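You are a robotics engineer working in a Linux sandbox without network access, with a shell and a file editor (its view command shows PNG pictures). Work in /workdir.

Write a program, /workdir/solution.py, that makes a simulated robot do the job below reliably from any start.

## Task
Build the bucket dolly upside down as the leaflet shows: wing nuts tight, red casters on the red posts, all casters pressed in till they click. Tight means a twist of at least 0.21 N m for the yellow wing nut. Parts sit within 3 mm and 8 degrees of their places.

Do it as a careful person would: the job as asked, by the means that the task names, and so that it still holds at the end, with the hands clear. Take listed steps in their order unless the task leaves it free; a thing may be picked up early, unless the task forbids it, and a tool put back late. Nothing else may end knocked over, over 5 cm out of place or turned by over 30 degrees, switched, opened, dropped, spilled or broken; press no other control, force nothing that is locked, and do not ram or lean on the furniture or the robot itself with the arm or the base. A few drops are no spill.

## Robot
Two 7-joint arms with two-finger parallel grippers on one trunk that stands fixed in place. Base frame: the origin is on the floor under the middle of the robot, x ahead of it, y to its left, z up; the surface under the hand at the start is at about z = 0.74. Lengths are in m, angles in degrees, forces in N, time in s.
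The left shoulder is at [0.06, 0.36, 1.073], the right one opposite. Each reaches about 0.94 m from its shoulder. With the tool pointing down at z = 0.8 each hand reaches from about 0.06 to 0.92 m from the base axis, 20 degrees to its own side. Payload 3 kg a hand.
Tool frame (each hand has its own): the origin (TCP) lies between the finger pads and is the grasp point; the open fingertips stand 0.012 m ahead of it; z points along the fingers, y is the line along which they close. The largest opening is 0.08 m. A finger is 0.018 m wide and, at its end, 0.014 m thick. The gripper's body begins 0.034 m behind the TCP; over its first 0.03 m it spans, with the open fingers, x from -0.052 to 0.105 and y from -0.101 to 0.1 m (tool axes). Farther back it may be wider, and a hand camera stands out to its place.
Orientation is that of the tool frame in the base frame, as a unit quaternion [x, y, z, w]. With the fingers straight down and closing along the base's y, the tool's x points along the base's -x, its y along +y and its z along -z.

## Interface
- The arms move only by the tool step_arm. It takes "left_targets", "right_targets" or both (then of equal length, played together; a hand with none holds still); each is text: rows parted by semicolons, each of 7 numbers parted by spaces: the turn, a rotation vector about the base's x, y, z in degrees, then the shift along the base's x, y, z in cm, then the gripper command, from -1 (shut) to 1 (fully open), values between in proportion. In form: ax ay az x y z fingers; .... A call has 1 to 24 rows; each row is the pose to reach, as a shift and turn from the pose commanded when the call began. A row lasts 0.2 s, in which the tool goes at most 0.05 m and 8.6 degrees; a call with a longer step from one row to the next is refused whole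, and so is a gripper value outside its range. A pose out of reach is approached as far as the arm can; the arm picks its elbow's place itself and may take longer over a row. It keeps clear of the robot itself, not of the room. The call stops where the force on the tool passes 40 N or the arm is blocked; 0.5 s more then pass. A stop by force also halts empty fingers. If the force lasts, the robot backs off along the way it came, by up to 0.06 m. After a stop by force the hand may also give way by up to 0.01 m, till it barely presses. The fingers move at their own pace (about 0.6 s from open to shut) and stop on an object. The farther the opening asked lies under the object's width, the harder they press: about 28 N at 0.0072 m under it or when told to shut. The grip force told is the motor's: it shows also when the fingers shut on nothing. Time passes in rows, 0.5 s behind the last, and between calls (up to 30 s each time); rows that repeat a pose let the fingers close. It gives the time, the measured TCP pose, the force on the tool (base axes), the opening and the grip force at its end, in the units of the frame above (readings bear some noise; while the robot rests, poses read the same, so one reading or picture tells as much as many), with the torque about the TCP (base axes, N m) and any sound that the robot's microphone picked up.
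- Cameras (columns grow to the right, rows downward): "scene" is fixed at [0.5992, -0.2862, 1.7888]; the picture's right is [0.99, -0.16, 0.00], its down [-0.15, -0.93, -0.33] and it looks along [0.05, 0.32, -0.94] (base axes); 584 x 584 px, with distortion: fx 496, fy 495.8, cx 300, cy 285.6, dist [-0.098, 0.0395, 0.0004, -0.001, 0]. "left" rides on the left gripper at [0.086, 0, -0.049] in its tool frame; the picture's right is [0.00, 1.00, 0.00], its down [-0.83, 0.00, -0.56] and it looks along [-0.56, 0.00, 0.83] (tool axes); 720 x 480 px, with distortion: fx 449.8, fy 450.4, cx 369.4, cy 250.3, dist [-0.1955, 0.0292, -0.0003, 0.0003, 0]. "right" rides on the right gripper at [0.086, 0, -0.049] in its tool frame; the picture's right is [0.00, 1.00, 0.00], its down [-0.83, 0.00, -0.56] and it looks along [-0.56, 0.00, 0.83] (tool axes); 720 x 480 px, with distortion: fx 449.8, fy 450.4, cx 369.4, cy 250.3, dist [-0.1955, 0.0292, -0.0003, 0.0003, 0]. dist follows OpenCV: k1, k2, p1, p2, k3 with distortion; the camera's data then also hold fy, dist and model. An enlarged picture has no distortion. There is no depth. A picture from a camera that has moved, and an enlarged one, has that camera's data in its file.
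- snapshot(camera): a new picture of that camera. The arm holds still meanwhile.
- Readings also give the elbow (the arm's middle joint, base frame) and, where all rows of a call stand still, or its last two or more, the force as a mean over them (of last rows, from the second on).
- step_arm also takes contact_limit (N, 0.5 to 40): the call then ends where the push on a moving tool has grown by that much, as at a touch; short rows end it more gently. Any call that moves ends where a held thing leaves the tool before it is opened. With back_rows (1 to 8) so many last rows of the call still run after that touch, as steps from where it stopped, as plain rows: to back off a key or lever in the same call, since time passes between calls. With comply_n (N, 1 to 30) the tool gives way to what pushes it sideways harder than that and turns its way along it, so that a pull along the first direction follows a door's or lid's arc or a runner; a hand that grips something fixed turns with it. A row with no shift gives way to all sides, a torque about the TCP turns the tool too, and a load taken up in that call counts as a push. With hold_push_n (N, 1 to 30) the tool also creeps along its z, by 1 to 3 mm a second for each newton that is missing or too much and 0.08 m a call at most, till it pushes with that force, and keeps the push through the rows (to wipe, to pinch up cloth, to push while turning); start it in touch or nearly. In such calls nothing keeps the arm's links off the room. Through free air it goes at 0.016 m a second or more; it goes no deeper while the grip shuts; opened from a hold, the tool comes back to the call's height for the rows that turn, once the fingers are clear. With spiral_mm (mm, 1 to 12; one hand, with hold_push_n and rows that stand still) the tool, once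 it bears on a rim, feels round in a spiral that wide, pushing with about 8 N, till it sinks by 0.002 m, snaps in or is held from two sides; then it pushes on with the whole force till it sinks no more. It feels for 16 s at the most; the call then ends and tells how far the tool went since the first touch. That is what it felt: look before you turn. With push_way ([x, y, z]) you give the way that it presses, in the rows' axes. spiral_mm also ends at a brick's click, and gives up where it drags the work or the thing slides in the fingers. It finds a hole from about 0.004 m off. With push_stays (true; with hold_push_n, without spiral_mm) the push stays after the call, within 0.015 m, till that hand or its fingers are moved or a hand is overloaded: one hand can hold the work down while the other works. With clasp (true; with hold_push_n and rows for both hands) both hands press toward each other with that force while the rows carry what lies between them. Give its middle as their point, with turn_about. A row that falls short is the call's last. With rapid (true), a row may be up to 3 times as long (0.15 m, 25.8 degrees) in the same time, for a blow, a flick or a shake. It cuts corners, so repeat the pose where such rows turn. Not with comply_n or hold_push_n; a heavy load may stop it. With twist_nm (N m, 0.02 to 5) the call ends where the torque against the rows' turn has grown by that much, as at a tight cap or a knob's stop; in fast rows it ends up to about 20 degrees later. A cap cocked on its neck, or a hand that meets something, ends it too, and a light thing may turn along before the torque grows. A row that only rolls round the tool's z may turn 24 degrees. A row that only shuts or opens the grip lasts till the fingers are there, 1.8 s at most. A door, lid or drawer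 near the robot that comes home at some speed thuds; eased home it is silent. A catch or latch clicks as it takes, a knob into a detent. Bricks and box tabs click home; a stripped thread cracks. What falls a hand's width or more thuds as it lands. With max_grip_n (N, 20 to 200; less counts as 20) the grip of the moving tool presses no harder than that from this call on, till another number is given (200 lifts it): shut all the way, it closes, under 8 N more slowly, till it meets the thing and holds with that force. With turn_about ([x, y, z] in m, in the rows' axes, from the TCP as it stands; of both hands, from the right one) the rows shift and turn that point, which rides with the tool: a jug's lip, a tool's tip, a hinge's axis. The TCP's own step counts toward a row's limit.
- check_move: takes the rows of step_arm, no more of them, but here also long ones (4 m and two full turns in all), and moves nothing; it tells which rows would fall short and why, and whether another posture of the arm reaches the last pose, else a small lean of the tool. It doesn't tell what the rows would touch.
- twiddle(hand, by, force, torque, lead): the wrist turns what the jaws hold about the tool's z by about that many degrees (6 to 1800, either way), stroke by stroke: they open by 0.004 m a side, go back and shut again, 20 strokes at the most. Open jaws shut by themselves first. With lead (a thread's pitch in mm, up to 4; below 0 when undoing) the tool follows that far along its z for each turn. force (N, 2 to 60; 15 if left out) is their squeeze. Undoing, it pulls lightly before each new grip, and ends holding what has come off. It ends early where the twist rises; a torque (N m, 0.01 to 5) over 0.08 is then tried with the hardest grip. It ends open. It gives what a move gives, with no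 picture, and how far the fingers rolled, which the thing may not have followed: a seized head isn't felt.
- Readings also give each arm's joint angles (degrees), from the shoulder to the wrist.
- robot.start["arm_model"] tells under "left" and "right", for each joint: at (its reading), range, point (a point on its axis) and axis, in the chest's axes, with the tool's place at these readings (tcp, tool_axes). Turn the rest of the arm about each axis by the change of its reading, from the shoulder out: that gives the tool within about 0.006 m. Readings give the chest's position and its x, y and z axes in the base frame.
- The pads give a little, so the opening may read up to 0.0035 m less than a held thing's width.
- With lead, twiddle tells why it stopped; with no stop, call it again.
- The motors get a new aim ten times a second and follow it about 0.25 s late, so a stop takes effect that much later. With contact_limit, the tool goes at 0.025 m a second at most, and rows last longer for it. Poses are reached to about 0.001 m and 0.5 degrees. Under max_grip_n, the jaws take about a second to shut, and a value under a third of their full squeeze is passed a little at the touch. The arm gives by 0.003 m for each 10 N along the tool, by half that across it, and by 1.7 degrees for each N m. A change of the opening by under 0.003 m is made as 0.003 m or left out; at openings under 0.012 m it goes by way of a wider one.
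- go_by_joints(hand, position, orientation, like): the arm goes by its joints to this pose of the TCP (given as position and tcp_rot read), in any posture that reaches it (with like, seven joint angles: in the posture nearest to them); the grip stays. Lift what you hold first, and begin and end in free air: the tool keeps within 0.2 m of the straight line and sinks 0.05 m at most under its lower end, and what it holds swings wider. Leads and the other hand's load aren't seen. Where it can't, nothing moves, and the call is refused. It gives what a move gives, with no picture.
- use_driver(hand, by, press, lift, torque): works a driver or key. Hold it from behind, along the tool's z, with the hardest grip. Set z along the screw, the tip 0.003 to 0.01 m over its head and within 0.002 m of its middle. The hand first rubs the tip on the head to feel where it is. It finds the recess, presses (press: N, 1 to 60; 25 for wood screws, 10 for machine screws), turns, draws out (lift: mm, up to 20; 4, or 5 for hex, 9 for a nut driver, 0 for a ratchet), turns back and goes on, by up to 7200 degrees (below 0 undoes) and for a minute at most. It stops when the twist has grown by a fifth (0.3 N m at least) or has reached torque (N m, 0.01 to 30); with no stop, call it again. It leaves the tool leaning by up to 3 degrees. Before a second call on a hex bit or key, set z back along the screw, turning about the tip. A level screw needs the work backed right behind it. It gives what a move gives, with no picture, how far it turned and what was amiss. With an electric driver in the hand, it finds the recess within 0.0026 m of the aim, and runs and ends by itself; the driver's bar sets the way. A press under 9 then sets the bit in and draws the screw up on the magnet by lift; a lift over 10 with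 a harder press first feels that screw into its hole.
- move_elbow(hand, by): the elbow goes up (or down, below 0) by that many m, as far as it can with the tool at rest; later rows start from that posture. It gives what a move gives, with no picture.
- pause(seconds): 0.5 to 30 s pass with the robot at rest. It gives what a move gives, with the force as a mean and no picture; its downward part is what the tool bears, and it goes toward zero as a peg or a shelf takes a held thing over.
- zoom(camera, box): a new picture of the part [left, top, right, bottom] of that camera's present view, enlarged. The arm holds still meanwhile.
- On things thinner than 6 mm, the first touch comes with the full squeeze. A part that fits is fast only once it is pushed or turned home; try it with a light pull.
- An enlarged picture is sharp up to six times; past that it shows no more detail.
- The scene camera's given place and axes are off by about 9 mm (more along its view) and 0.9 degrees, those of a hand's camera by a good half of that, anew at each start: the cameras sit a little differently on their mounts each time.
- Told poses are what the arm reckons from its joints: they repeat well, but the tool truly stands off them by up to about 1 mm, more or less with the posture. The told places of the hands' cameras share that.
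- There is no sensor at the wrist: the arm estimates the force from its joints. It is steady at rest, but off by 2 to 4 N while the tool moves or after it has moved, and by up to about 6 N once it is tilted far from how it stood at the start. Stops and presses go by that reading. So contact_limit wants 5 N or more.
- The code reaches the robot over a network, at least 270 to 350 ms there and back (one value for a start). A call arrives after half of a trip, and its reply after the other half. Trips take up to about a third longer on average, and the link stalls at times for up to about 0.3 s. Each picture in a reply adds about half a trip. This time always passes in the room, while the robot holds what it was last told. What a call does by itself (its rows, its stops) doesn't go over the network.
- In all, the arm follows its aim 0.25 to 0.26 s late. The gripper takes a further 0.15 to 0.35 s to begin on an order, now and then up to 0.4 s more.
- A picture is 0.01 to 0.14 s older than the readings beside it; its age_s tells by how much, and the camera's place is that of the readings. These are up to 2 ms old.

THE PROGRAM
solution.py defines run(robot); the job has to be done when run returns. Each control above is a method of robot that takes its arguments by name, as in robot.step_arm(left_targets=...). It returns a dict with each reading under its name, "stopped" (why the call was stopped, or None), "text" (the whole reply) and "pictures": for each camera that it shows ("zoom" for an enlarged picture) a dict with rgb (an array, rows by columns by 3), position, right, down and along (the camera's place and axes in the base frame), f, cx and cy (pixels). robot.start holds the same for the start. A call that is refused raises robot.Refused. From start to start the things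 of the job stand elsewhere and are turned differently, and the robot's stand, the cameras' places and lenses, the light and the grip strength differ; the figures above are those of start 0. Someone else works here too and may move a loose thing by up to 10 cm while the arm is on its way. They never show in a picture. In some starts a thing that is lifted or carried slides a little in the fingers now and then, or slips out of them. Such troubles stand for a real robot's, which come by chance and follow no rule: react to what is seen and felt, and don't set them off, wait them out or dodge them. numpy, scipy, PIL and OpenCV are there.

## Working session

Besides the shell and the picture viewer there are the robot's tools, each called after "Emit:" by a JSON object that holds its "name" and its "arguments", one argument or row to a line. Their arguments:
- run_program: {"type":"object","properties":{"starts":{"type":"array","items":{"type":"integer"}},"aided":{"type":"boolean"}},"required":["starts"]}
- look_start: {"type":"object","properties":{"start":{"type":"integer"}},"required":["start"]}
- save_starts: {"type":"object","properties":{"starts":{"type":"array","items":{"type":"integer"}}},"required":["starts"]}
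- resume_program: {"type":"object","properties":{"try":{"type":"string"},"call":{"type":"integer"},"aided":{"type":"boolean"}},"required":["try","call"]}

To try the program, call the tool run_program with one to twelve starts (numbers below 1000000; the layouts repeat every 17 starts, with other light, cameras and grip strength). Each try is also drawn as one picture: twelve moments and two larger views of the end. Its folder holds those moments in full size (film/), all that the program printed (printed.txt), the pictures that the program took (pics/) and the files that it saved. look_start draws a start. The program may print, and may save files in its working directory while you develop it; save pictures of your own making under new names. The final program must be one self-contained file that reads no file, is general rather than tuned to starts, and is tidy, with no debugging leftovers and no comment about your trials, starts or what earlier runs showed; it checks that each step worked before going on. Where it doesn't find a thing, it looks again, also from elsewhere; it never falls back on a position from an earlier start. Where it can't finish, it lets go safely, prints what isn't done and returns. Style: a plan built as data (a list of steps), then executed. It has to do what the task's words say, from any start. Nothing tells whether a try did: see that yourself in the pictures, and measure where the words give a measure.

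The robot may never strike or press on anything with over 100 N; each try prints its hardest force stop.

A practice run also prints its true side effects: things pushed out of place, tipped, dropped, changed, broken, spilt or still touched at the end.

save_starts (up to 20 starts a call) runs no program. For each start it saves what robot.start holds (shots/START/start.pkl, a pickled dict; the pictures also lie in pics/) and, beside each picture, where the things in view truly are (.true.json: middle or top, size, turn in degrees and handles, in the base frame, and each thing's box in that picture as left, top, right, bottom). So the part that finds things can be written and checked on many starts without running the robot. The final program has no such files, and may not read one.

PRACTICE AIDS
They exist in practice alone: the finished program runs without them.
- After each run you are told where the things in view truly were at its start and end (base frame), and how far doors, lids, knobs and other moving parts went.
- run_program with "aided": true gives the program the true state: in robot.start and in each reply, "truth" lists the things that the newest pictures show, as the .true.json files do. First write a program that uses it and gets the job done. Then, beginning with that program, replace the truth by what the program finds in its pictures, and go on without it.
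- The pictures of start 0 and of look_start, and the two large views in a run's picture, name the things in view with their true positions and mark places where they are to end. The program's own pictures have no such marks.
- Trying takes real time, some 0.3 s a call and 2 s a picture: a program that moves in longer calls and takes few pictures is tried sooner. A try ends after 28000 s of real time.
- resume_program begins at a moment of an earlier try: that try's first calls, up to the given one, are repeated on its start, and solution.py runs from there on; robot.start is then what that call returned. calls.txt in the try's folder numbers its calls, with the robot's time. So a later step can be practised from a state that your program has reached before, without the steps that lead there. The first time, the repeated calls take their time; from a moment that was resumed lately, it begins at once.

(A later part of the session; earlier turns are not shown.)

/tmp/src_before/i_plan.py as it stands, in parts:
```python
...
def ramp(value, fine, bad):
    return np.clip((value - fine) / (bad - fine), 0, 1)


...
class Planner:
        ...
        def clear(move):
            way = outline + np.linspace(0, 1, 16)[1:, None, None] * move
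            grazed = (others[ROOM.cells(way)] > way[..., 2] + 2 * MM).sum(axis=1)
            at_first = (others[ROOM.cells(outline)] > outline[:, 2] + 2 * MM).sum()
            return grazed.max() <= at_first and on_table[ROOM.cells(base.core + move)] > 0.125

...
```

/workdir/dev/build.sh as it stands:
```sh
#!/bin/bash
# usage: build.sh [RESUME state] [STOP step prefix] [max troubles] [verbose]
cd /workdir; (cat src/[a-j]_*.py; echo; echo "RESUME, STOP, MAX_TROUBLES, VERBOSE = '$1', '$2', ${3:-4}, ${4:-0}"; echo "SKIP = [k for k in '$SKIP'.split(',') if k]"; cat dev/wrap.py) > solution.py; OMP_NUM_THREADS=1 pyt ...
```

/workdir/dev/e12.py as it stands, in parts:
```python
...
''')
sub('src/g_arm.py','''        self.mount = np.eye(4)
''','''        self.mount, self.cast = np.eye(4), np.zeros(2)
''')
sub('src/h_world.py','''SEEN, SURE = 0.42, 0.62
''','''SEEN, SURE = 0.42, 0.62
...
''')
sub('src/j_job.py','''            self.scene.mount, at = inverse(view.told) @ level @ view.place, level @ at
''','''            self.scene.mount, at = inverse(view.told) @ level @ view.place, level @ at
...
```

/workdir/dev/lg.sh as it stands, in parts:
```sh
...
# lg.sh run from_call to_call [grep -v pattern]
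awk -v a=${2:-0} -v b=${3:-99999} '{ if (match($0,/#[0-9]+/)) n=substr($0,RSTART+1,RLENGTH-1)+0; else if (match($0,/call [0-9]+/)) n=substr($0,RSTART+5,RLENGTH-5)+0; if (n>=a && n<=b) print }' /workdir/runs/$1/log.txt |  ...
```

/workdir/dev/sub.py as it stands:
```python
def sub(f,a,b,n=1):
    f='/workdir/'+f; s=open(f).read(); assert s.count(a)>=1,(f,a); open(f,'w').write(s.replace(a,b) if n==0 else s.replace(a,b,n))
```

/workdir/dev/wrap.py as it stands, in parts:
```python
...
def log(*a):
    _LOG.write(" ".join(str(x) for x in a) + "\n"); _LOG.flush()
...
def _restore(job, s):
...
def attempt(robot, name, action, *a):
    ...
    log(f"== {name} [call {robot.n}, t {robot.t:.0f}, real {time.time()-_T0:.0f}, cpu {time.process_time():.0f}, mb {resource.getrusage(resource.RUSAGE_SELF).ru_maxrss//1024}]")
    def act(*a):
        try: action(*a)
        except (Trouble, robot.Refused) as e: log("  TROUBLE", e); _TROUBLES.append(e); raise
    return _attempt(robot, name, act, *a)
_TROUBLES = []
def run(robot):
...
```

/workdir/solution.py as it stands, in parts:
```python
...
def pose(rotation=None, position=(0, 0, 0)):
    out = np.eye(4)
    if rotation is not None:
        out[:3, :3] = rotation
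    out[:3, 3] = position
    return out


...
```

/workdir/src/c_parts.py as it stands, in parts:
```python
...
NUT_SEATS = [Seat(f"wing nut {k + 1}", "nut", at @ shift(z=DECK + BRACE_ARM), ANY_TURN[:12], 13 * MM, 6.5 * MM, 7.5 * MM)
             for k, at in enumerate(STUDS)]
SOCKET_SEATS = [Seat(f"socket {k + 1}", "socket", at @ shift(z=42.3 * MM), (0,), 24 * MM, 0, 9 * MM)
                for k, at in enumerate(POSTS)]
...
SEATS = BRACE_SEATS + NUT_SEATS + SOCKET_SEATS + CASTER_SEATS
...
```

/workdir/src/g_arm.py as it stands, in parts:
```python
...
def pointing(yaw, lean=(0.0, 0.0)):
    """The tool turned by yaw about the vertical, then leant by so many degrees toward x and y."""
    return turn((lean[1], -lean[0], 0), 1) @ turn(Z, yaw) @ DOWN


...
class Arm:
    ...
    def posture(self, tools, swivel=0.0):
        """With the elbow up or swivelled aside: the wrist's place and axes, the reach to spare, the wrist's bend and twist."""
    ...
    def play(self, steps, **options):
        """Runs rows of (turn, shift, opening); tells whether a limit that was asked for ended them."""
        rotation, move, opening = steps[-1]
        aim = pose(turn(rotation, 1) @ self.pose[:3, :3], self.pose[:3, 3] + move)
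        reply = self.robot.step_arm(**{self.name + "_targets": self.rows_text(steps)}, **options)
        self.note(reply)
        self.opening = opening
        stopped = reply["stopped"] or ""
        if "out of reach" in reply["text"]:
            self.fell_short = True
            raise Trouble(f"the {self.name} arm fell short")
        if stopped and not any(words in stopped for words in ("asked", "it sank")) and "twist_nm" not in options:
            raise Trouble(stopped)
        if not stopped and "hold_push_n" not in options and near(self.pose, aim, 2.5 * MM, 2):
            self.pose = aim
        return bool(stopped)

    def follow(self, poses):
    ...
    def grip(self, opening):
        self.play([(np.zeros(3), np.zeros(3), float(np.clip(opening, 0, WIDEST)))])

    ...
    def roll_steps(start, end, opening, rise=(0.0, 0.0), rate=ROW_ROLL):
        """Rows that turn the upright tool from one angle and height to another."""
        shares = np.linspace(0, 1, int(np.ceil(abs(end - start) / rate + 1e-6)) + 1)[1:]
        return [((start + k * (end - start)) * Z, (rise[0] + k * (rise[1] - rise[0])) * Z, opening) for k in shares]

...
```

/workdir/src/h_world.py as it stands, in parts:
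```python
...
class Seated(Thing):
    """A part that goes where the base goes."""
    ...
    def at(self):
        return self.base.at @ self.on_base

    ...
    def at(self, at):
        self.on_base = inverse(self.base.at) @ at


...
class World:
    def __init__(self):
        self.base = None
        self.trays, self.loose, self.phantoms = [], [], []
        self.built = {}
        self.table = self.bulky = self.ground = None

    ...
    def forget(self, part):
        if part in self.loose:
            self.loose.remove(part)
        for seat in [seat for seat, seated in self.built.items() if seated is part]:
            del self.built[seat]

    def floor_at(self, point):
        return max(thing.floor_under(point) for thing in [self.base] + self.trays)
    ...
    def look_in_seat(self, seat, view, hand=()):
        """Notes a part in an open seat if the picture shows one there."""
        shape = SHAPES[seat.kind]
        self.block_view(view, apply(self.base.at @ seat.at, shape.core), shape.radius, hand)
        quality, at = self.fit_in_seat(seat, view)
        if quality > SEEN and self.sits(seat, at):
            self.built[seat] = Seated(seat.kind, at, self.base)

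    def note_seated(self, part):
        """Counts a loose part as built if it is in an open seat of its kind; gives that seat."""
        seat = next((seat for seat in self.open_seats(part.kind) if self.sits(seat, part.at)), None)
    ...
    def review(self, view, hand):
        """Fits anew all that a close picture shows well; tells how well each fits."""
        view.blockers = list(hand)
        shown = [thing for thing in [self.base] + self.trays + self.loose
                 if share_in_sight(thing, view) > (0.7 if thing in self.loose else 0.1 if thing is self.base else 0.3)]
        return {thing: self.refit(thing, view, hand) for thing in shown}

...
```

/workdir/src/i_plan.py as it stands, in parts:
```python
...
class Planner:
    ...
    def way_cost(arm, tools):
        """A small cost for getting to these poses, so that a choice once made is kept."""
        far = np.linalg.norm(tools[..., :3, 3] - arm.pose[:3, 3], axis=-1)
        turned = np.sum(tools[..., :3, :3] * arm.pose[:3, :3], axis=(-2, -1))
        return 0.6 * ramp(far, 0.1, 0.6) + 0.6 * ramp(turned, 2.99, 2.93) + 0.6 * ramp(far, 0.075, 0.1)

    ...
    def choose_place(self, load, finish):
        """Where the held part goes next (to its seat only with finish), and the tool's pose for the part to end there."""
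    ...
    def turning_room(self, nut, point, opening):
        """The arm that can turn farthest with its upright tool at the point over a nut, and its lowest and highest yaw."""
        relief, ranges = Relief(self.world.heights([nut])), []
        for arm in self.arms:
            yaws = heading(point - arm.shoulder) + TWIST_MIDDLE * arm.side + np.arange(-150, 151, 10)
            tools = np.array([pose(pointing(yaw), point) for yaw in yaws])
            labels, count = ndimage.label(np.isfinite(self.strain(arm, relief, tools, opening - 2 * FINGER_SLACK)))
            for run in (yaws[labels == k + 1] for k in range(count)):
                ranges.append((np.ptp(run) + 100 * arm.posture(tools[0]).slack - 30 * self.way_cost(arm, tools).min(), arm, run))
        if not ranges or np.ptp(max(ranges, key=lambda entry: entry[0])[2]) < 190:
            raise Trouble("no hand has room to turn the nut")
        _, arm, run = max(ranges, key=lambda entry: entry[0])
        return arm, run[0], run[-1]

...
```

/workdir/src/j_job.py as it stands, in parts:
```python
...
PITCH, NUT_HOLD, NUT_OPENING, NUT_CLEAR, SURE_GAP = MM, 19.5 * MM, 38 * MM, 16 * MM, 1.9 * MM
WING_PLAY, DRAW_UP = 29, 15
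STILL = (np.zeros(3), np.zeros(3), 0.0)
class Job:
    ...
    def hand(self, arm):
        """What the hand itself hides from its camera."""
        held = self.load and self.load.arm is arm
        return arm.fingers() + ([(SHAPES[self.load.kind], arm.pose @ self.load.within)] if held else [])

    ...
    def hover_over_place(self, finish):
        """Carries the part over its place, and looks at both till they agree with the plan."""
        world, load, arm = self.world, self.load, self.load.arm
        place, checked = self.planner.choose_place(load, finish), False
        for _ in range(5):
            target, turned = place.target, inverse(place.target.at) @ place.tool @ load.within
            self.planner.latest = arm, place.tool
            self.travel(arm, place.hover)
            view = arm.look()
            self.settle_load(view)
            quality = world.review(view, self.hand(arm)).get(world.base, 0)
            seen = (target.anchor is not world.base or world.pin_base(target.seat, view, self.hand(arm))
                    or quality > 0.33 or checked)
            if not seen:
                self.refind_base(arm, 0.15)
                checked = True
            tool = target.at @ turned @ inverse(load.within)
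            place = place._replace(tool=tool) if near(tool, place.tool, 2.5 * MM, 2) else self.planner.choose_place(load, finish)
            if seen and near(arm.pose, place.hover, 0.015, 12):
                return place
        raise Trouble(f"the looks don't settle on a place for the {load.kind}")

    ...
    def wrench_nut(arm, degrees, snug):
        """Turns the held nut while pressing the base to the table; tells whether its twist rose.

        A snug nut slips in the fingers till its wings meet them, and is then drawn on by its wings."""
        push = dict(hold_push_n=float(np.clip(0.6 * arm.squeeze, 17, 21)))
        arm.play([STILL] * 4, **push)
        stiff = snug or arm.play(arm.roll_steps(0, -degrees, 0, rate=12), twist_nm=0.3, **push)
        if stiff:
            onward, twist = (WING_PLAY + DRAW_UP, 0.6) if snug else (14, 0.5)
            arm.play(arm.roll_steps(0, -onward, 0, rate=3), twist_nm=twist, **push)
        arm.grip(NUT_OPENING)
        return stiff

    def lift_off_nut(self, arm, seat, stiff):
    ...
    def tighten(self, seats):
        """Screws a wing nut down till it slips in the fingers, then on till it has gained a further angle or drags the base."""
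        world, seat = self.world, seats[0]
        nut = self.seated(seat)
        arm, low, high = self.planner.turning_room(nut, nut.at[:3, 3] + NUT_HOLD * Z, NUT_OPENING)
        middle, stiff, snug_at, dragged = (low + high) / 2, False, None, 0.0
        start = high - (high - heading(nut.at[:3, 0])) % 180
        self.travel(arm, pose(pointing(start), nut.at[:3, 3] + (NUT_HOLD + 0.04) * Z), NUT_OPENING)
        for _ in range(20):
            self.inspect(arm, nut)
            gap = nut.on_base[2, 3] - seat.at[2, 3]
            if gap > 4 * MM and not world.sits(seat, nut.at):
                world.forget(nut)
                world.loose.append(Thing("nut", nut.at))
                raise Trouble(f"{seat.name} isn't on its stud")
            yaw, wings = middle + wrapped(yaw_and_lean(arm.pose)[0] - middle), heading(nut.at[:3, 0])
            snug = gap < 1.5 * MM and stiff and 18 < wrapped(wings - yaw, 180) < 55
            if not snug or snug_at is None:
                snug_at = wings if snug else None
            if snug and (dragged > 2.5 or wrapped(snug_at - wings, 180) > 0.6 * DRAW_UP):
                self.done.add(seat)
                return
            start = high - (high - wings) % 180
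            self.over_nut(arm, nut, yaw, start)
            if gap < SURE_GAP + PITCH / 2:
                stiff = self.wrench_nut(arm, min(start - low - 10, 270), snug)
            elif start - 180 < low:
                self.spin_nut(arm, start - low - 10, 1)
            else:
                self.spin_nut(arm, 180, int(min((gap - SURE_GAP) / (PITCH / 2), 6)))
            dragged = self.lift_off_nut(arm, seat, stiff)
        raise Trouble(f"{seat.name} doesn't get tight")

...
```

```bash
cd /workdir; sed -n 62,180p runs/041_start258/log.txt | cut -c1-210
```

```text
== set the wing nuts on the studs [call 57, t 165, real 325, cpu 59, mb 353]
  pick nut c2.8 w30/39 l (0.705,0.070,0.764) lean 0@114 tw -21 bend 42 sl 92 part [704.9, 69.8, 744.0] yaw 179.9 tilt 0.1 [1s]
  pick nut c2.8 w30/39 l (0.705,0.070,0.764) lean 0@114 tw -21 bend 42 sl 92 part [704.9, 69.8, 744.0] yaw 179.9 tilt 0.1 [0s]
    #59 snapshot {'camera': 'left'}
  review socket t:0.96 socket:0.98 socket:0.98 socket:0.93 nut:0.94 | base [691.5, -147.4, 739.8] yaw 177.1 tilt 0.0 [1s]
  seen nut q 0.94 [705.8, 68.1, 743.8] yaw 179.8 tilt 0.2  hand yaw -90.3
  pick nut c1.4 w30/39 l (0.706,0.068,0.764) lean 0@-166 tw -21 bend 43 sl 90 part [705.8, 68.1, 743.8] yaw 179.8 tilt 0.2 [0s]
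    #61 step l 7 {'contact_limit': 8.0}   p [0.7055, 0.068, 0.7642] yaw -89.8 F [-0.9, -0.2, 0.7] Tz 0.04 w 0.0389
    shut w 0.0292 F [-0.7, -0.4, 1.2]
  grasped w 0.0292 f 39.1 joints [11.0, 54.0, 16.0, 84.0, -19.0, 45.0, -55.0]
  place wing nut 3 c0.7 l (0.643,-0.116,0.801) lean 0@-107 tw -9 bend 52 sl 52 t0 [1s]
    #65 snapshot {'camera': 'left'}
  held q 0.88 turn [-0.6, -1.0, -0.1] shift [0.1, 0.2, -0.4]  joints [26.0, 56.0, 19.0, 71.0, -19.0, 57.0, -45.0]
  review base:0.77 | base [691.2, -148.1, 739.7] yaw 177.2 tilt 0.0 [0s]
    #68 step l 3 {'contact_limit': 8.0}   p [0.6426, -0.1171, 0.8079] yaw -92.8 F [1.0, -1.1, -2.5] Tz 0.11 w 0.0292
    #71 snapshot {'camera': 'left'}
  review base:0.76 nut:0.90 | base [691.5, -147.7, 739.9] yaw 177.1 tilt 0.0 [2s]
  seen nut q 0.90 [642.9, -116.9, 787.8] yaw 176.7 tilt 0.3  hand yaw -92.9
  sits wing nut 3 True [-0.2, 0.7, 6.3] yaw -0.4 tilt 0.3
== set the wing nuts on the studs [call 71, t 193, real 376, cpu 66, mb 353]
  pick nut c17.2 w4/13 l (0.718,0.234,0.767) lean 27@-53 tw -74 bend 20 sl 161 part [728.9, 214.0, 758.7] yaw 150.5 tilt 113.7 [10s]
  pick nut c17.2 w4/13 l (0.718,0.234,0.767) lean 27@-53 tw -74 bend 20 sl 161 part [728.9, 214.0, 758.7] yaw 150.5 tilt 113.7 [1s]
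    #73 snapshot {'camera': 'left'}
  review base:0.50 socket t:0.71 socket:0.92 socket:0.79 socket:0.78 socket:0.85 nut:0.91 nut:0.13 | base [691.0, -148.6, 740.1] yaw 176.7 tilt 0.0 [3s]
  seek nut 1 [[723.0, 246.0, 756.0, 111]] [1s]
  TROUBLE the nut isn't where it was
== get clear [call 73, t 209, real 420, cpu 82, mb 353]
== find the parts [call 75, t 217, real 425, cpu 82, mb 353]
    #77 go_b l 1 {'hand': 'left', 'like': [-25.0, -33.0, -23.0, 147.0, -14.0, 65.0, 11.0]}   p [0.2997, 0.6503, 1.0802] yaw 50.2 F [0.1, 0.0, 0.5] Tz -0.1 w 0.0129 J [-25.9, -33.6, -22.3, 147.5, -13.4, 64.5, 11
    #78 snapshot {'camera': 'scene'}
    #79 zoom {'camera': 'scene', 'box': [225, 159, 467, 401]}
    #80 zoom {'camera': 'scene', 'box': [138, 88, 369, 319]}
    #81 zoom {'camera': 'scene', 'box': [320, 237, 571, 488]}
  seek nut 1 [[726.0, 227.0, 759.0, 110]] [3s]
== set the wing nuts on the studs [call 81, t 224, real 463, cpu 97, mb 384]
  pick nut c10.3 w30/39 l (0.725,0.234,0.761) lean 20@50 tw -41 bend 30 sl 139 part [726.9, 236.7, 740.0] yaw 139.8 tilt 0.2 [8s]
  pick nut c10.3 w30/39 l (0.725,0.234,0.761) lean 20@50 tw -41 bend 30 sl 139 part [726.9, 236.7, 740.0] yaw 139.8 tilt 0.2 [0s]
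    #82 go_b l 1 {'hand': 'left', 'like': [0.0, 14.0, 0.0, 108.0, 0.0, 58.0, -45.0]}   p [0.6802, 0.3597, 1.0296] yaw -44.9 F [0.3, -0.4, 0.3] Tz -0.11 w 0.0129 J [-0.5, 14.5, 0.5, 105.7, -0.2, 59.9, -44.8]
    #84 snapshot {'camera': 'left'}
  review socket t:0.72 nut:0.95 nut:0.36 | base [691.3, -146.9, 739.4] yaw 177.1 tilt 0.0 [0s]
  seen nut q 0.95 [727.8, 235.3, 740.0] yaw 140.0 tilt 0.3  hand yaw -130.4
  pick nut c8.3 w30/39 l (0.726,0.233,0.759) lean 20@50 tw -41 bend 30 sl 138 part [727.8, 235.3, 740.0] yaw 140.0 tilt 0.3 [0s]
    #86 step l 7 {'contact_limit': 8.0}   p [0.7259, 0.2336, 0.7599] yaw -129.8 F [-0.3, 0.1, 2.0] Tz -0.02 w 0.0392
    shut w 0.0 F [-0.6, 0.0, 1.7]
  TROUBLE the nut isn't in the fingers as meant
== get clear [call 87, t 260, real 499, cpu 106, mb 384]
    shut w 0.0 F [-0.6, 0.0, 1.7]
== find the parts [call 89, t 262, real 501, cpu 106, mb 384]
    #92 snapshot {'camera': 'scene'}
    #93 zoom {'camera': 'scene', 'box': [225, 159, 467, 401]}
    #94 zoom {'camera': 'scene', 'box': [138, 88, 369, 319]}
    #95 zoom {'camera': 'scene', 'box': [320, 237, 571, 488]}
  seek nut 2 [[795.0, 231.0, 746.0, 0], [790.0, 220.0, 758.0, 127]] [4s]
== set the wing nuts on the studs [call 95, t 269, real 528, cpu 120, mb 400]
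  pick nut c3.8 w16/25 l (0.726,0.237,0.761) lean 10@-42 tw 4 bend 25 sl 146 part [727.8, 235.3, 740.0] yaw 140.0 tilt 0.3 [1s]
  pick nut c3.8 w16/25 l (0.726,0.237,0.761) lean 10@-42 tw 4 bend 25 sl 146 part [727.8, 235.3, 740.0] yaw 140.0 tilt 0.3 [0s]
    #96 go_b l 1 {'hand': 'left', 'like': [0.0, 14.0, 0.0, 108.0, 0.0, 58.0, -45.0]}   p [0.6797, 0.3606, 1.0299] yaw -44.9 F [0.6, -1.1, 0.2] Tz -0.01 w 0.0 J [-2.3, 14.4, 2.4, 105.8, -0.6, 60.0, -44.6]
    #98 snapshot {'camera': 'left'}
  review base:0.73 socket t:0.71 socket:0.98 socket:0.83 socket:0.89 nut:0.01 nut:0.65 nut:0.23 | base [692.8, -152.3, 739.2] yaw 176.7 tilt 0.0 [3s]
  seek nut 1 [[785.0, 236.0, 756.0, 89]] [1s]
  TROUBLE the nut isn't where it was
== get clear [call 98, t 291, real 554, cpu 126, mb 400]
== find the parts [call 100, t 299, real 560, cpu 126, mb 400]
    #102 snapshot {'camera': 'scene'}
    #103 zoom {'camera': 'scene', 'box': [225, 159, 467, 401]}
    #104 zoom {'camera': 'scene', 'box': [138, 88, 369, 319]}
    #105 zoom {'camera': 'scene', 'box': [320, 237, 571, 488]}
  seek nut 1 [] [4s]
== set the wing nuts on the studs [call 105, t 303, real 585, cpu 140, mb 400]
  pick nut c19.1 w16/23 l (0.787,0.226,0.765) lean 27@-54 tw -70 bend 25 sl 102 part [789.7, 215.3, 761.6] yaw 129.0 tilt 130.3 [10s]
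  pick nut c19.1 w16/23 l (0.787,0.226,0.765) lean 27@-54 tw -70 bend 25 sl 102 part [789.7, 215.3, 761.6] yaw 129.0 tilt 130.3 [1s]
    #106 go_b l 1 {'hand': 'left', 'like': [0.0, 14.0, 0.0, 108.0, 0.0, 58.0, -45.0]}   p [0.6805, 0.3595, 1.0304] yaw -45.2 F [0.6, -0.1, 0.5] Tz -0.09 w 0.0252 J [-1.0, 14.6, 1.1, 105.4, -0.5, 60.2, -44.9]
    #108 snapshot {'camera': 'left'}
  review base:0.55 socket t:0.70 socket:0.81 socket:0.85 socket:0.74 socket:0.85 red cast:0.00 nut:0.91 nut:0.23 | base [692.2, -148.8, 739.9] yaw 177.2 tilt 0.0 [4s]
  seek nut 1 [] [1s]
  TROUBLE the nut isn't where it was
== get clear [call 108, t 334, real 624, cpu 156, mb 400]
== find the parts [call 110, t 342, real 629, cpu 156, mb 400]
    #112 snapshot {'camera': 'scene'}
    #113 zoom {'camera': 'scene', 'box': [225, 159, 467, 401]}
    #114 zoom {'camera': 'scene', 'box': [138, 88, 369, 319]}
    #115 zoom {'camera': 'scene', 'box': [320, 237, 571, 488]}
  seek nut 2 [[584.0, 132.0, 750.0, 0]] [5s]
== set the wing nuts on the studs [call 115, t 346, real 655, cpu 170, mb 418]
  pick nut c1.8 w16/25 l (0.795,0.231,0.757) lean 0@-34 tw -6 bend 48 sl 52 part [795.0, 230.8, 740.1] yaw 119.2 tilt 0.1 [1s]
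  pick nut c1.8 w16/25 l (0.795,0.231,0.757) lean 0@-34 tw -6 bend 48 sl 52 part [795.0, 230.8, 740.1] yaw 119.2 tilt 0.1 [0s]
    #116 go_b l 1 {'hand': 'left', 'like': [0.0, 14.0, 0.0, 108.0, 0.0, 58.0, -45.0]}   p [0.6806, 0.36, 1.0299] yaw -45.0 F [-0.1, -0.2, 1.4] Tz -0.09 w 0.0218 J [-0.6, 14.6, 0.6, 105.4, -0.1, 60.2, -44.9]
    #118 snapshot {'camera': 'left'}
  review socket t:0.68 socket:0.85 nut:0.93 | base [691.3, -147.0, 739.3] yaw 177.1 tilt 0.0 [0s]
  seen nut q 0.93 [796.4, 229.6, 740.1] yaw 119.2 tilt 0.1  hand yaw -60.7
  pick nut c0.5 w16/25 l (0.797,0.228,0.757) lean 10@120 tw 0 bend 62 sl 27 part [796.4, 229.6, 740.1] yaw 119.2 tilt 0.1 [0s]
    #120 step l 7 {'contact_limit': 8.0}   p [0.7965, 0.2289, 0.7575] yaw -61.1 F [0.2, -0.6, 0.9] Tz -0.05 w 0.0252
    shut w 0.0152 F [0.3, -0.7, 0.8]
  grasped w 0.0152 f 38.7 joints [11.0, 66.0, 1.0, 58.0, -9.0, 62.0, -45.0]
  place wing nut 3 c1.1 l (0.643,-0.117,0.798) lean 10@117 tw 24 bend 71 sl 18 t0 [1s]
    #124 snapshot {'camera': 'left'}
  held q 0.89 turn [0.0, -0.6, 0.3] shift [0.2, 0.2, 0.2]  joints [37.0, 63.0, 6.0, 54.0, -10.0, 74.0, -19.0]
  review base:0.73 | base [692.1, -147.4, 739.7] yaw 177.1 tilt 0.0 [2s]
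    #125 step l 4 {}   p [0.6445, -0.1182, 0.8219] yaw -62.6 F [-3.3, 1.3, 11.7] Tz -0.08 w 0.0152
    #126 step l 1 {}   p [0.6446, -0.1184, 0.8216] yaw -62.7 F [-5.8, 3.2, 24.0] Tz -0.08 w 0.0152
    #127 step l 4 {'contact_limit': 8.0} stopped in row 3 (left hand): the force on the tool changed by as much as was asked; the commanded pose now li  p [0.6447, -0.1184, 0.822] yaw -62.6 F [-0.5, 0.4, 4.9] T
    #128 step l 3 {'hold_push_n': 8, 'spiral_mm': 4, 'push_way': [0, 0, -1]}   p [0.6456, -0.1181, 0.8219] yaw -63.5 F [3.0, 0.4, 8.2] Tz 0.06 w 0.0152
      TEXT time_s: 406.1 | left_position: [0.6456, -0.1181, 0.8219] | left_tcp_rot: [0.524, 0.847, 0.051, -0.078] | left_ft_force: [3.0, 0.4, 8.2] | left_mean force: [-0.67, 0.32, 8.77] | left_ft_torque: [0.01,
  TROUBLE the nut doesn't go into its place
== get clear [call 128, t 406, real 741, cpu 177, mb 418]
    shut w 0.0152 F [3.2, 0.5, 7.6]
== set the wing nuts on the studs [call 130, t 409, real 746, cpu 177, mb 418]
  place wing nut 3 c0.7 l (0.643,-0.118,0.798) lean 11@87 tw -2 bend 65 sl 27 t0 [1s]
    #132 snapshot {'camera': 'left'}
  held q 0.87 turn [-0.3, 1.1, -0.1] shift [0.3, 0.1, -0.1]  joints [36.0, 60.0, 9.0, 60.0, -17.0, 68.0, -44.0]
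  review base:0.72 | base [692.2, -147.7, 739.7] yaw 176.7 tilt 0.0 [1s]
    #133 step l 4 {}   p [0.6441, -0.1178, 0.8219] yaw -93.2 F [-2.8, 1.8, 11.1] Tz 0.0 w 0.0152
    #134 step l 1 {}   p [0.644, -0.118, 0.8216] yaw -93.2 F [-5.2, 3.5, 21.9] Tz 0.04 w 0.0152
    #135 step l 4 {'contact_limit': 8.0} stopped in row 3 (left hand): the force on the tool changed by as much as was asked; the commanded pose now li  p [0.6435, -0.118, 0.8206] yaw -92.8 F [-1.6, 1.3, 3.8] T
    #136 step l 3 {'hold_push_n': 8, 'spiral_mm': 4, 'push_way': [0, 0, -1]}   p [0.6437, -0.1179, 0.8203] yaw -93.8 F [3.4, 1.7, 7.7] Tz -0.05 w 0.0152
      TEXT time_s: 435.7 | left_position: [0.6437, -0.1179, 0.8203] | left_tcp_rot: [0.728, 0.681, 0.061, -0.056] | left_ft_force: [3.4, 1.7, 7.7] | left_mean force: [-0.12, 0.12, 8.66] | left_ft_torque: [-0.06
  TROUBLE the nut doesn't go into its place
== get clear [call 136, t 436, real 804, cpu 180, mb 418]
    shut w 0.0152 F [2.8, 1.7, 7.8]
```

```bash
cd /workdir; sed -n '266,400p' runs/041_start254/log.txt | grep -v "review\|shut w" | cut -c1-260 | sed 's/the commanded pose is now the measured one//; s/.hold_push_n.: //' | tail -62
```

```text
    #338 snapshot {'camera': 'right'}
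  dragged 1.1
    #339 snapshot {'camera': 'right'}
  seen nut q 0.59 [664.5, -124.6, 781.8] yaw 76.7 tilt 0.1  hand yaw 44.6
    #342 step r 4 {'contact_limit': 8.0}   p [0.6646, -0.1242, 0.8005] yaw 76.8 F [0.0, 1.8, -0.4] Tz -0.38 w 0.038
    #344 step r 4 {21.0}   p [0.6655, -0.1238, 0.8007] yaw 76.7 F [-6.7, -1.4, 19.8] Tz -0.34 w 0.015
    #345 step r 15 {'twist_nm': 0.6, 21.0} stopped in row 12 (right hand): the torque grew by the amount asked; the commanded pose is now the measured on  p [0.6659, -0.1242, 0.7973] yaw 46.8 F [-0.3, -0.5, -1.4] Tz -0.19 w 0.0152
    #348 snapshot {'camera': 'right'}
  dragged -0.2
    #349 snapshot {'camera': 'right'}
  seen nut q 0.60 [666.2, -124.3, 781.1] yaw 76.9 tilt 0.1  hand yaw 46.8
    #352 step r 4 {'contact_limit': 8.0}   p [0.6669, -0.1238, 0.8017] yaw 77.0 F [0.1, 1.1, -0.6] Tz -0.05 w 0.0382
    #354 step r 4 {21.0}   p [0.6674, -0.1233, 0.8014] yaw 77.0 F [-6.4, -1.7, 20.3] Tz -0.1 w 0.0148
    #355 step r 15 {'twist_nm': 0.6, 21.0} stopped in row 15 (right hand): the torque grew by the amount asked; the commanded pose is now the measured on  p [0.6688, -0.1221, 0.8011] yaw 39.2 F [-1.1, 0.6, -0.2] Tz -0.03 w 0.0151
    #358 snapshot {'camera': 'right'}
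  dragged 1.9
    #359 snapshot {'camera': 'right'}
  seen nut q 0.65 [668.4, -123.3, 781.9] yaw 70.5 tilt 0.1  hand yaw 39.1
    #362 step r 4 {'contact_limit': 8.0}   p [0.6688, -0.1237, 0.8022] yaw 70.0 F [0.6, 0.7, -1.0] Tz -0.13 w 0.038
    #364 step r 4 {21.0}   p [0.6702, -0.1231, 0.8018] yaw 70.0 F [-7.1, -1.4, 20.7] Tz -0.25 w 0.0148
    #365 step r 15 {'twist_nm': 0.6, 21.0} stopped in row 12 (right hand): the torque grew by the amount asked; the commanded pose is now the measured on  p [0.6707, -0.1221, 0.801] yaw 39.0 F [-1.4, 0.3, -0.4] Tz -0.02 w 0.015
    #368 snapshot {'camera': 'right'}
  dragged -0.2
    #369 snapshot {'camera': 'right'}
  seen nut q 0.67 [670.8, -122.4, 781.6] yaw 69.7 tilt 0.3  hand yaw 39.0
    #372 step r 4 {'contact_limit': 8.0}   p [0.6708, -0.122, 0.8005] yaw 69.5 F [-0.3, 1.2, -1.1] Tz -0.29 w 0.038
    #374 step r 4 {21.0}   p [0.672, -0.1216, 0.8001] yaw 69.5 F [-7.0, -1.9, 20.3] Tz -0.25 w 0.015
    #375 step r 15 {'twist_nm': 0.6, 21.0} stopped in row 12 (right hand): the torque grew by the amount asked; the commanded pose is now the measured on  p [0.6727, -0.121, 0.7968] yaw 41.0 F [-1.0, -0.5, -0.4] Tz -0.24 w 0.0152
    #378 snapshot {'camera': 'right'}
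  dragged -0.2
    #379 snapshot {'camera': 'right'}
  seen nut q 0.66 [671.8, -121.7, 781.6] yaw 69.6 tilt 0.2  hand yaw 41.0
    #382 step r 4 {'contact_limit': 8.0}   p [0.6722, -0.1218, 0.8007] yaw 69.6 F [-0.7, 0.5, -0.7] Tz -0.2 w 0.0382
    #384 step r 4 {21.0}   p [0.673, -0.1216, 0.8007] yaw 69.6 F [-7.6, -2.6, 21.6] Tz -0.16 w 0.015
    #385 step r 15 {'twist_nm': 0.6, 21.0} stopped in row 12 (right hand): the torque grew by the amount asked; the commanded pose is now the measured on  p [0.6733, -0.1214, 0.797] yaw 38.2 F [-1.6, 1.5, 0.8] Tz -0.01 w 0.0154
    #388 snapshot {'camera': 'right'}
  dragged 0.2
    #389 snapshot {'camera': 'right'}
  seen nut q 0.67 [674.1, -121.7, 781.4] yaw 69.9 tilt 0.2  hand yaw 38.3
    #392 step r 4 {'contact_limit': 8.0}   p [0.6744, -0.122, 0.8005] yaw 69.7 F [1.5, 1.6, -1.6] Tz -0.13 w 0.0383
    #394 step r 4 {21.0}   p [0.676, -0.1216, 0.8] yaw 69.6 F [-5.8, -1.5, 20.2] Tz -0.24 w 0.015
    #395 step r 15 {'twist_nm': 0.6, 21.0} stopped in row 11 (right hand): the torque grew by the amount asked; the commanded pose is now the measured on  p [0.6764, -0.121, 0.7967] yaw 40.0 F [-1.5, -1.1, 1.0] Tz -0.11 w 0.0152
    #398 snapshot {'camera': 'right'}
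  dragged -0.3
    #399 snapshot {'camera': 'right'}
  seen nut q 0.59 [676.0, -121.1, 781.5] yaw 70.2 tilt 0.1  hand yaw 39.6
    #402 step r 4 {'contact_limit': 8.0}   p [0.6759, -0.121, 0.8008] yaw 70.5 F [-0.3, 1.8, -0.7] Tz -0.26 w 0.0382
    #404 step r 4 {21.0}   p [0.6768, -0.1204, 0.8005] yaw 70.6 F [-6.6, -1.7, 20.6] Tz -0.17 w 0.015
    #405 step r 15 {'twist_nm': 0.6, 21.0} stopped in row 13 (right hand): the torque grew by the amount asked; the commanded pose is now the measured on  p [0.678, -0.1199, 0.797] yaw 37.3 F [-2.6, 0.1, 1.6] Tz -0.03 w 0.0154
    #408 snapshot {'camera': 'right'}
  dragged 1.0
    #409 snapshot {'camera': 'right'}
  seen nut q 0.66 [678.1, -119.8, 781.5] yaw 68.3 tilt 0.3  hand yaw 36.8
    #412 step r 4 {'contact_limit': 8.0}   p [0.6785, -0.1195, 0.8007] yaw 68.4 F [0.7, 0.7, -0.6] Tz -0.16 w 0.0383
    #414 step r 4 {21.0}   p [0.6795, -0.1192, 0.8003] yaw 68.4 F [-4.1, -0.7, 18.1] Tz -0.1 w 0.015
    #415 step r 15 {'twist_nm': 0.6, 21.0} stopped in row 14 (right hand): the torque grew by the amount asked; the commanded pose is now the measured on  p [0.6812, -0.1189, 0.7967] yaw 32.9 F [-2.3, 0.6, -0.5] Tz -0.08 w 0.0154
    #418 snapshot {'camera': 'right'}
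  dragged 2.2
    #419 snapshot {'camera': 'right'}
  seen nut q 0.68 [681.3, -118.7, 781.5] yaw 64.6 tilt 0.2  hand yaw 32.9
stopped
end [call 419, t 969, real 1793, cpu 184]
```

```bash
cd /workdir; cp -r src dev/src_041; cp solution.py dev/solution_041clean.py; grep -n "def ramp" -A3 src/*.py; grep -n "class Seat\|^Seat" -A8 src/c_parts.py | head -30; cd dev; python - <<'EOF'
from sub import sub
sub('src/g_arm.py', '''"""Runs rows of (turn, shift, opening); tells whether a limit that was asked for ended them."""''', '''"""Runs rows of (turn, shift, opening); tells which limit that was asked for ended them, if any."""''')
sub('src/g_arm.py', '''        return bool(stopped)
''', '''        return stopped
''')
sub('src/j_job.py', '''        """Turns the held nut while pressing the base to the table; tells whether its twist rose.

        A snug nut slips in the fingers till its wings meet them, and is then drawn on by its wings."""
        push = dict(hold_push_n=float(np.clip(0.6 * arm.squeeze, 17, 21)))
        arm.play([STILL] * 4, **push)
        stiff = snug or arm.play(arm.roll_steps(0, -degrees, 0, rate=12), twist_nm=0.3, **push)
        if stiff:
            onward, twist = (WING_PLAY + DRAW_UP, 0.6) if snug else (14, 0.5)
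            arm.play(arm.roll_steps(0, -onward, 0, rate=3), twist_nm=twist, **push)
        arm.grip(NUT_OPENING)
        return stiff
''', '''        """Turns the held nut while pressing the base to the table; tells whether its twist rose, and whether to the full.

        A snug nut slips in the fingers till its wings meet them, and is then drawn on by its wings."""
        push, stop = dict(hold_push_n=float(np.clip(0.6 * arm.squeeze, 17, 21))), ""
        arm.play([STILL] * 4, **push)
        stiff = snug or bool(arm.play(arm.roll_steps(0, -degrees, 0, rate=12), twist_nm=0.3, **push))
        if stiff:
            onward, twist = (WING_PLAY + DRAW_UP, 0.6) if snug else (14, 0.5)
            stop = arm.play(arm.roll_steps(0, -onward, 0, rate=3), twist_nm=twist, **push)
        arm.grip(NUT_OPENING)
        return stiff, snug and "torque" in stop
''')
sub('src/j_job.py', '''"""Screws a wing nut down till it slips in the fingers, then on till it has gained a further angle or drags the base."""''',
 '''"""Screws a wing nut down till it slips in the fingers, then on till it stalls, drags the base or has gained an angle."""''')
sub('src/j_job.py', '''middle, stiff, snug_at, dragged = (low + high) / 2, False, None, 0.0''', '''middle, stiff, stalled, snug_at, dragged = (low + high) / 2, False, False, None, 0.0''')
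sub('src/j_job.py', '''if snug and (dragged > 2.5 or''', '''if snug and (stalled or dragged > 2.5 or''')
sub('src/j_job.py', '''                stiff = self.wrench_nut(''', '''                stiff, stalled = self.wrench_nut(''')
# B
sub('src/h_world.py', '''        self.built = {}
''', '''        self.built, self.vacated = {}, set()
''')
sub('src/h_world.py', '''            del self.built[seat]
''', '''            del self.built[seat]
            self.vacated.add(seat)
''')
sub('src/h_world.py', '''        """Notes a part in an open seat if the picture shows one there."""''', '''        """Notes a part in an open seat if the picture shows one there; tells whether it does."""''')
sub('src/h_world.py', '''            self.built[seat] = Seated(seat.kind, at, self.base)

    def note_seated''', '''            self.built[seat] = Seated(seat.kind, at, self.base)
        return seat in self.built

    def note_seated''')
sub('src/j_job.py', '''            quality = world.review(view, self.hand(arm)).get(world.base, 0)
            seen = (target''', '''            quality = world.review(view, self.hand(arm)).get(world.base, 0)
            if target.seat in world.vacated and world.look_in_seat(target.seat, view, self.hand(arm)):
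                self.planner.outlooks.clear()
                place = self.planner.choose_place(load, finish)
                continue
            seen = (target''')
# C
sub('src/i_plan.py', '''            for run in (yaws[labels == k + 1] for k in range(count)):
                ranges.append((np.ptp(run) + 100 * arm.posture(tools[0]).slack - 30 * self.way_cost(arm, tools).min(), arm, run))
        if not ranges or np.ptp(max(ranges, key=lambda entry: entry[0])[2]) < 190:
            raise''', '''            slack = arm.posture(tools[0]).slack
            cost = 30 * self.way_cost(arm, tools).min() + 100 * (ramp(slack, 0.035, 0.01) - slack)
            runs = [yaws[labels == k + 1] for k in range(count)]
            ranges += [(np.ptp(run) - cost, arm, run) for run in runs if np.ptp(run) >= 190]
        if not ranges:
            raise''')
EOF
cd ..; dev/build.sh "" "" 40; cat > dev/room.py <<'EOF'
import sys,glob,re,gzip,pickle
sys.path.insert(0,'/workdir')
import os; os.chdir('/tmp')
from solution import *
import solution as S
class R:
    start={f"{h}_{k}": v for h in ("left","right") for k, v in dict(tcp_rot=[0,1,0,0], position=[.6,0,1], width=.08, gripper_force=0, ft_force=[0,0,0]).items()}
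    start.update({"left_joint angles":[0]*7,"right_joint angles":[0]*7})
for f in sorted(glob.glob('/workdir/runs/041_start*/log.txt')):
    out=[]
    for m in re.finditer(r'== tighten wing nut (\d) \[call (\d+).*\n  room (\w+)',open(f).read()):
        job=Job(R()); S._restore(job,pickle.load(gzip.open(f[:-7]+f'st/{m[2]}.gz')))
        nut=job.world.built[NUT_SEATS[int(m[1])-1]]; p=nut.at[:3,3]+NUT_HOLD*Z
        arm,lo,hi=job.planner.turning_room(nut,p,NUT_OPENING)
        out.append(f"{m[3][0]}->{arm.name[0]} {hi-lo:.0f} sl "+"/".join(f"{a.posture(pose(pointing(0),p)).slack*1e3:.0f}" for a in job.arms))
    print(f[-11:-8],' | '.join(out))
EOF
OMP_NUM_THREADS=1 python dev/room.py
```

```text
src/a_geom.py:90:def ramp(value, fine, bad):
src/a_geom.py-91-    return np.clip((value - fine) / (bad - fine), 0, 1)
src/a_geom.py-92-
src/a_geom.py-93-
76:class Seat:
77-    """A place that takes a part. The heights count from where the part ends."""
78-    name: str
79-    kind: str
80-    at: np.ndarray
81-    turns: tuple
82-    mouth: float
83-    rests_at: float
84-    let_go_at: float
built
249 l->r 300 sl 21/165 | l->r 300 sl 12/76 | r->r 300 sl -2/66 | r->r 300 sl 80/146
250 r->r 300 sl -45/97 | r->r 300 sl 41/136 | r->r 300 sl -17/167
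251 l->l 300 sl 130/147 | l->r 300 sl 25/94 | l->l 300 sl 61/39
252 r->r 300 sl -56/86 | r->r 300 sl 39/137 | r->r 300 sl -20/165
253 l->l 300 sl 33/91 | l->l 300 sl 123/135 | l->l 300 sl 61/188
254 l->r 300 sl 9/93 | r->r 300 sl -5/84 | r->r 300 sl 93/131 | r->r 300 sl 35/167
255 l->l 300 sl 143/64 | l->l 300 sl 135/145 | l->r 300 sl 27/50
256 l->r 300 sl 31/85 | l->l 300 sl 116/120 | l->l 300 sl 63/174
257 r->r 300 sl -61/91 | r->r 300 sl 29/131 | r->r 300 sl -23/169
258 r->r 300 sl -34/153 | r->r 300 sl -39/60 | r->r 300 sl 42/136
```

```bash
cd /workdir; cp dev/wrap.py dev/wrap_plain.py; python - <<'EOF'
s=open('dev/wrap.py').read()
s=s.replace('''    def act(*a):
''','''    w = job.world; mode = int(abs(robot.start["left_position"][0]) * 1e4) % 3
    if mode == 1 and name.startswith("lay the") and "all" not in _FORCED: _FORCED.add("all"); w.vacated |= set(SEATS); log("  FORCED all vacated")
    for m, key, seats, n in ((0, "set the wing", NUT_SEATS, 1), (2, "drop the", SOCKET_SEATS, 2)):
        have = [s for s in seats if s in w.built]
        if mode == m and name.startswith(key) and len(have) == n and key not in _FORCED and not job.load:
            _FORCED.add(key); w.forget(w.built[have[0]]); log("  FORCED forget", have[0].name)
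    def act(*a):
''').replace('_TROUBLES = []','_TROUBLES, _FORCED = [], set()')
open('dev/wrap.py','w').write(s)
EOF
dev/build.sh "" "" 40
```

```text
built
```

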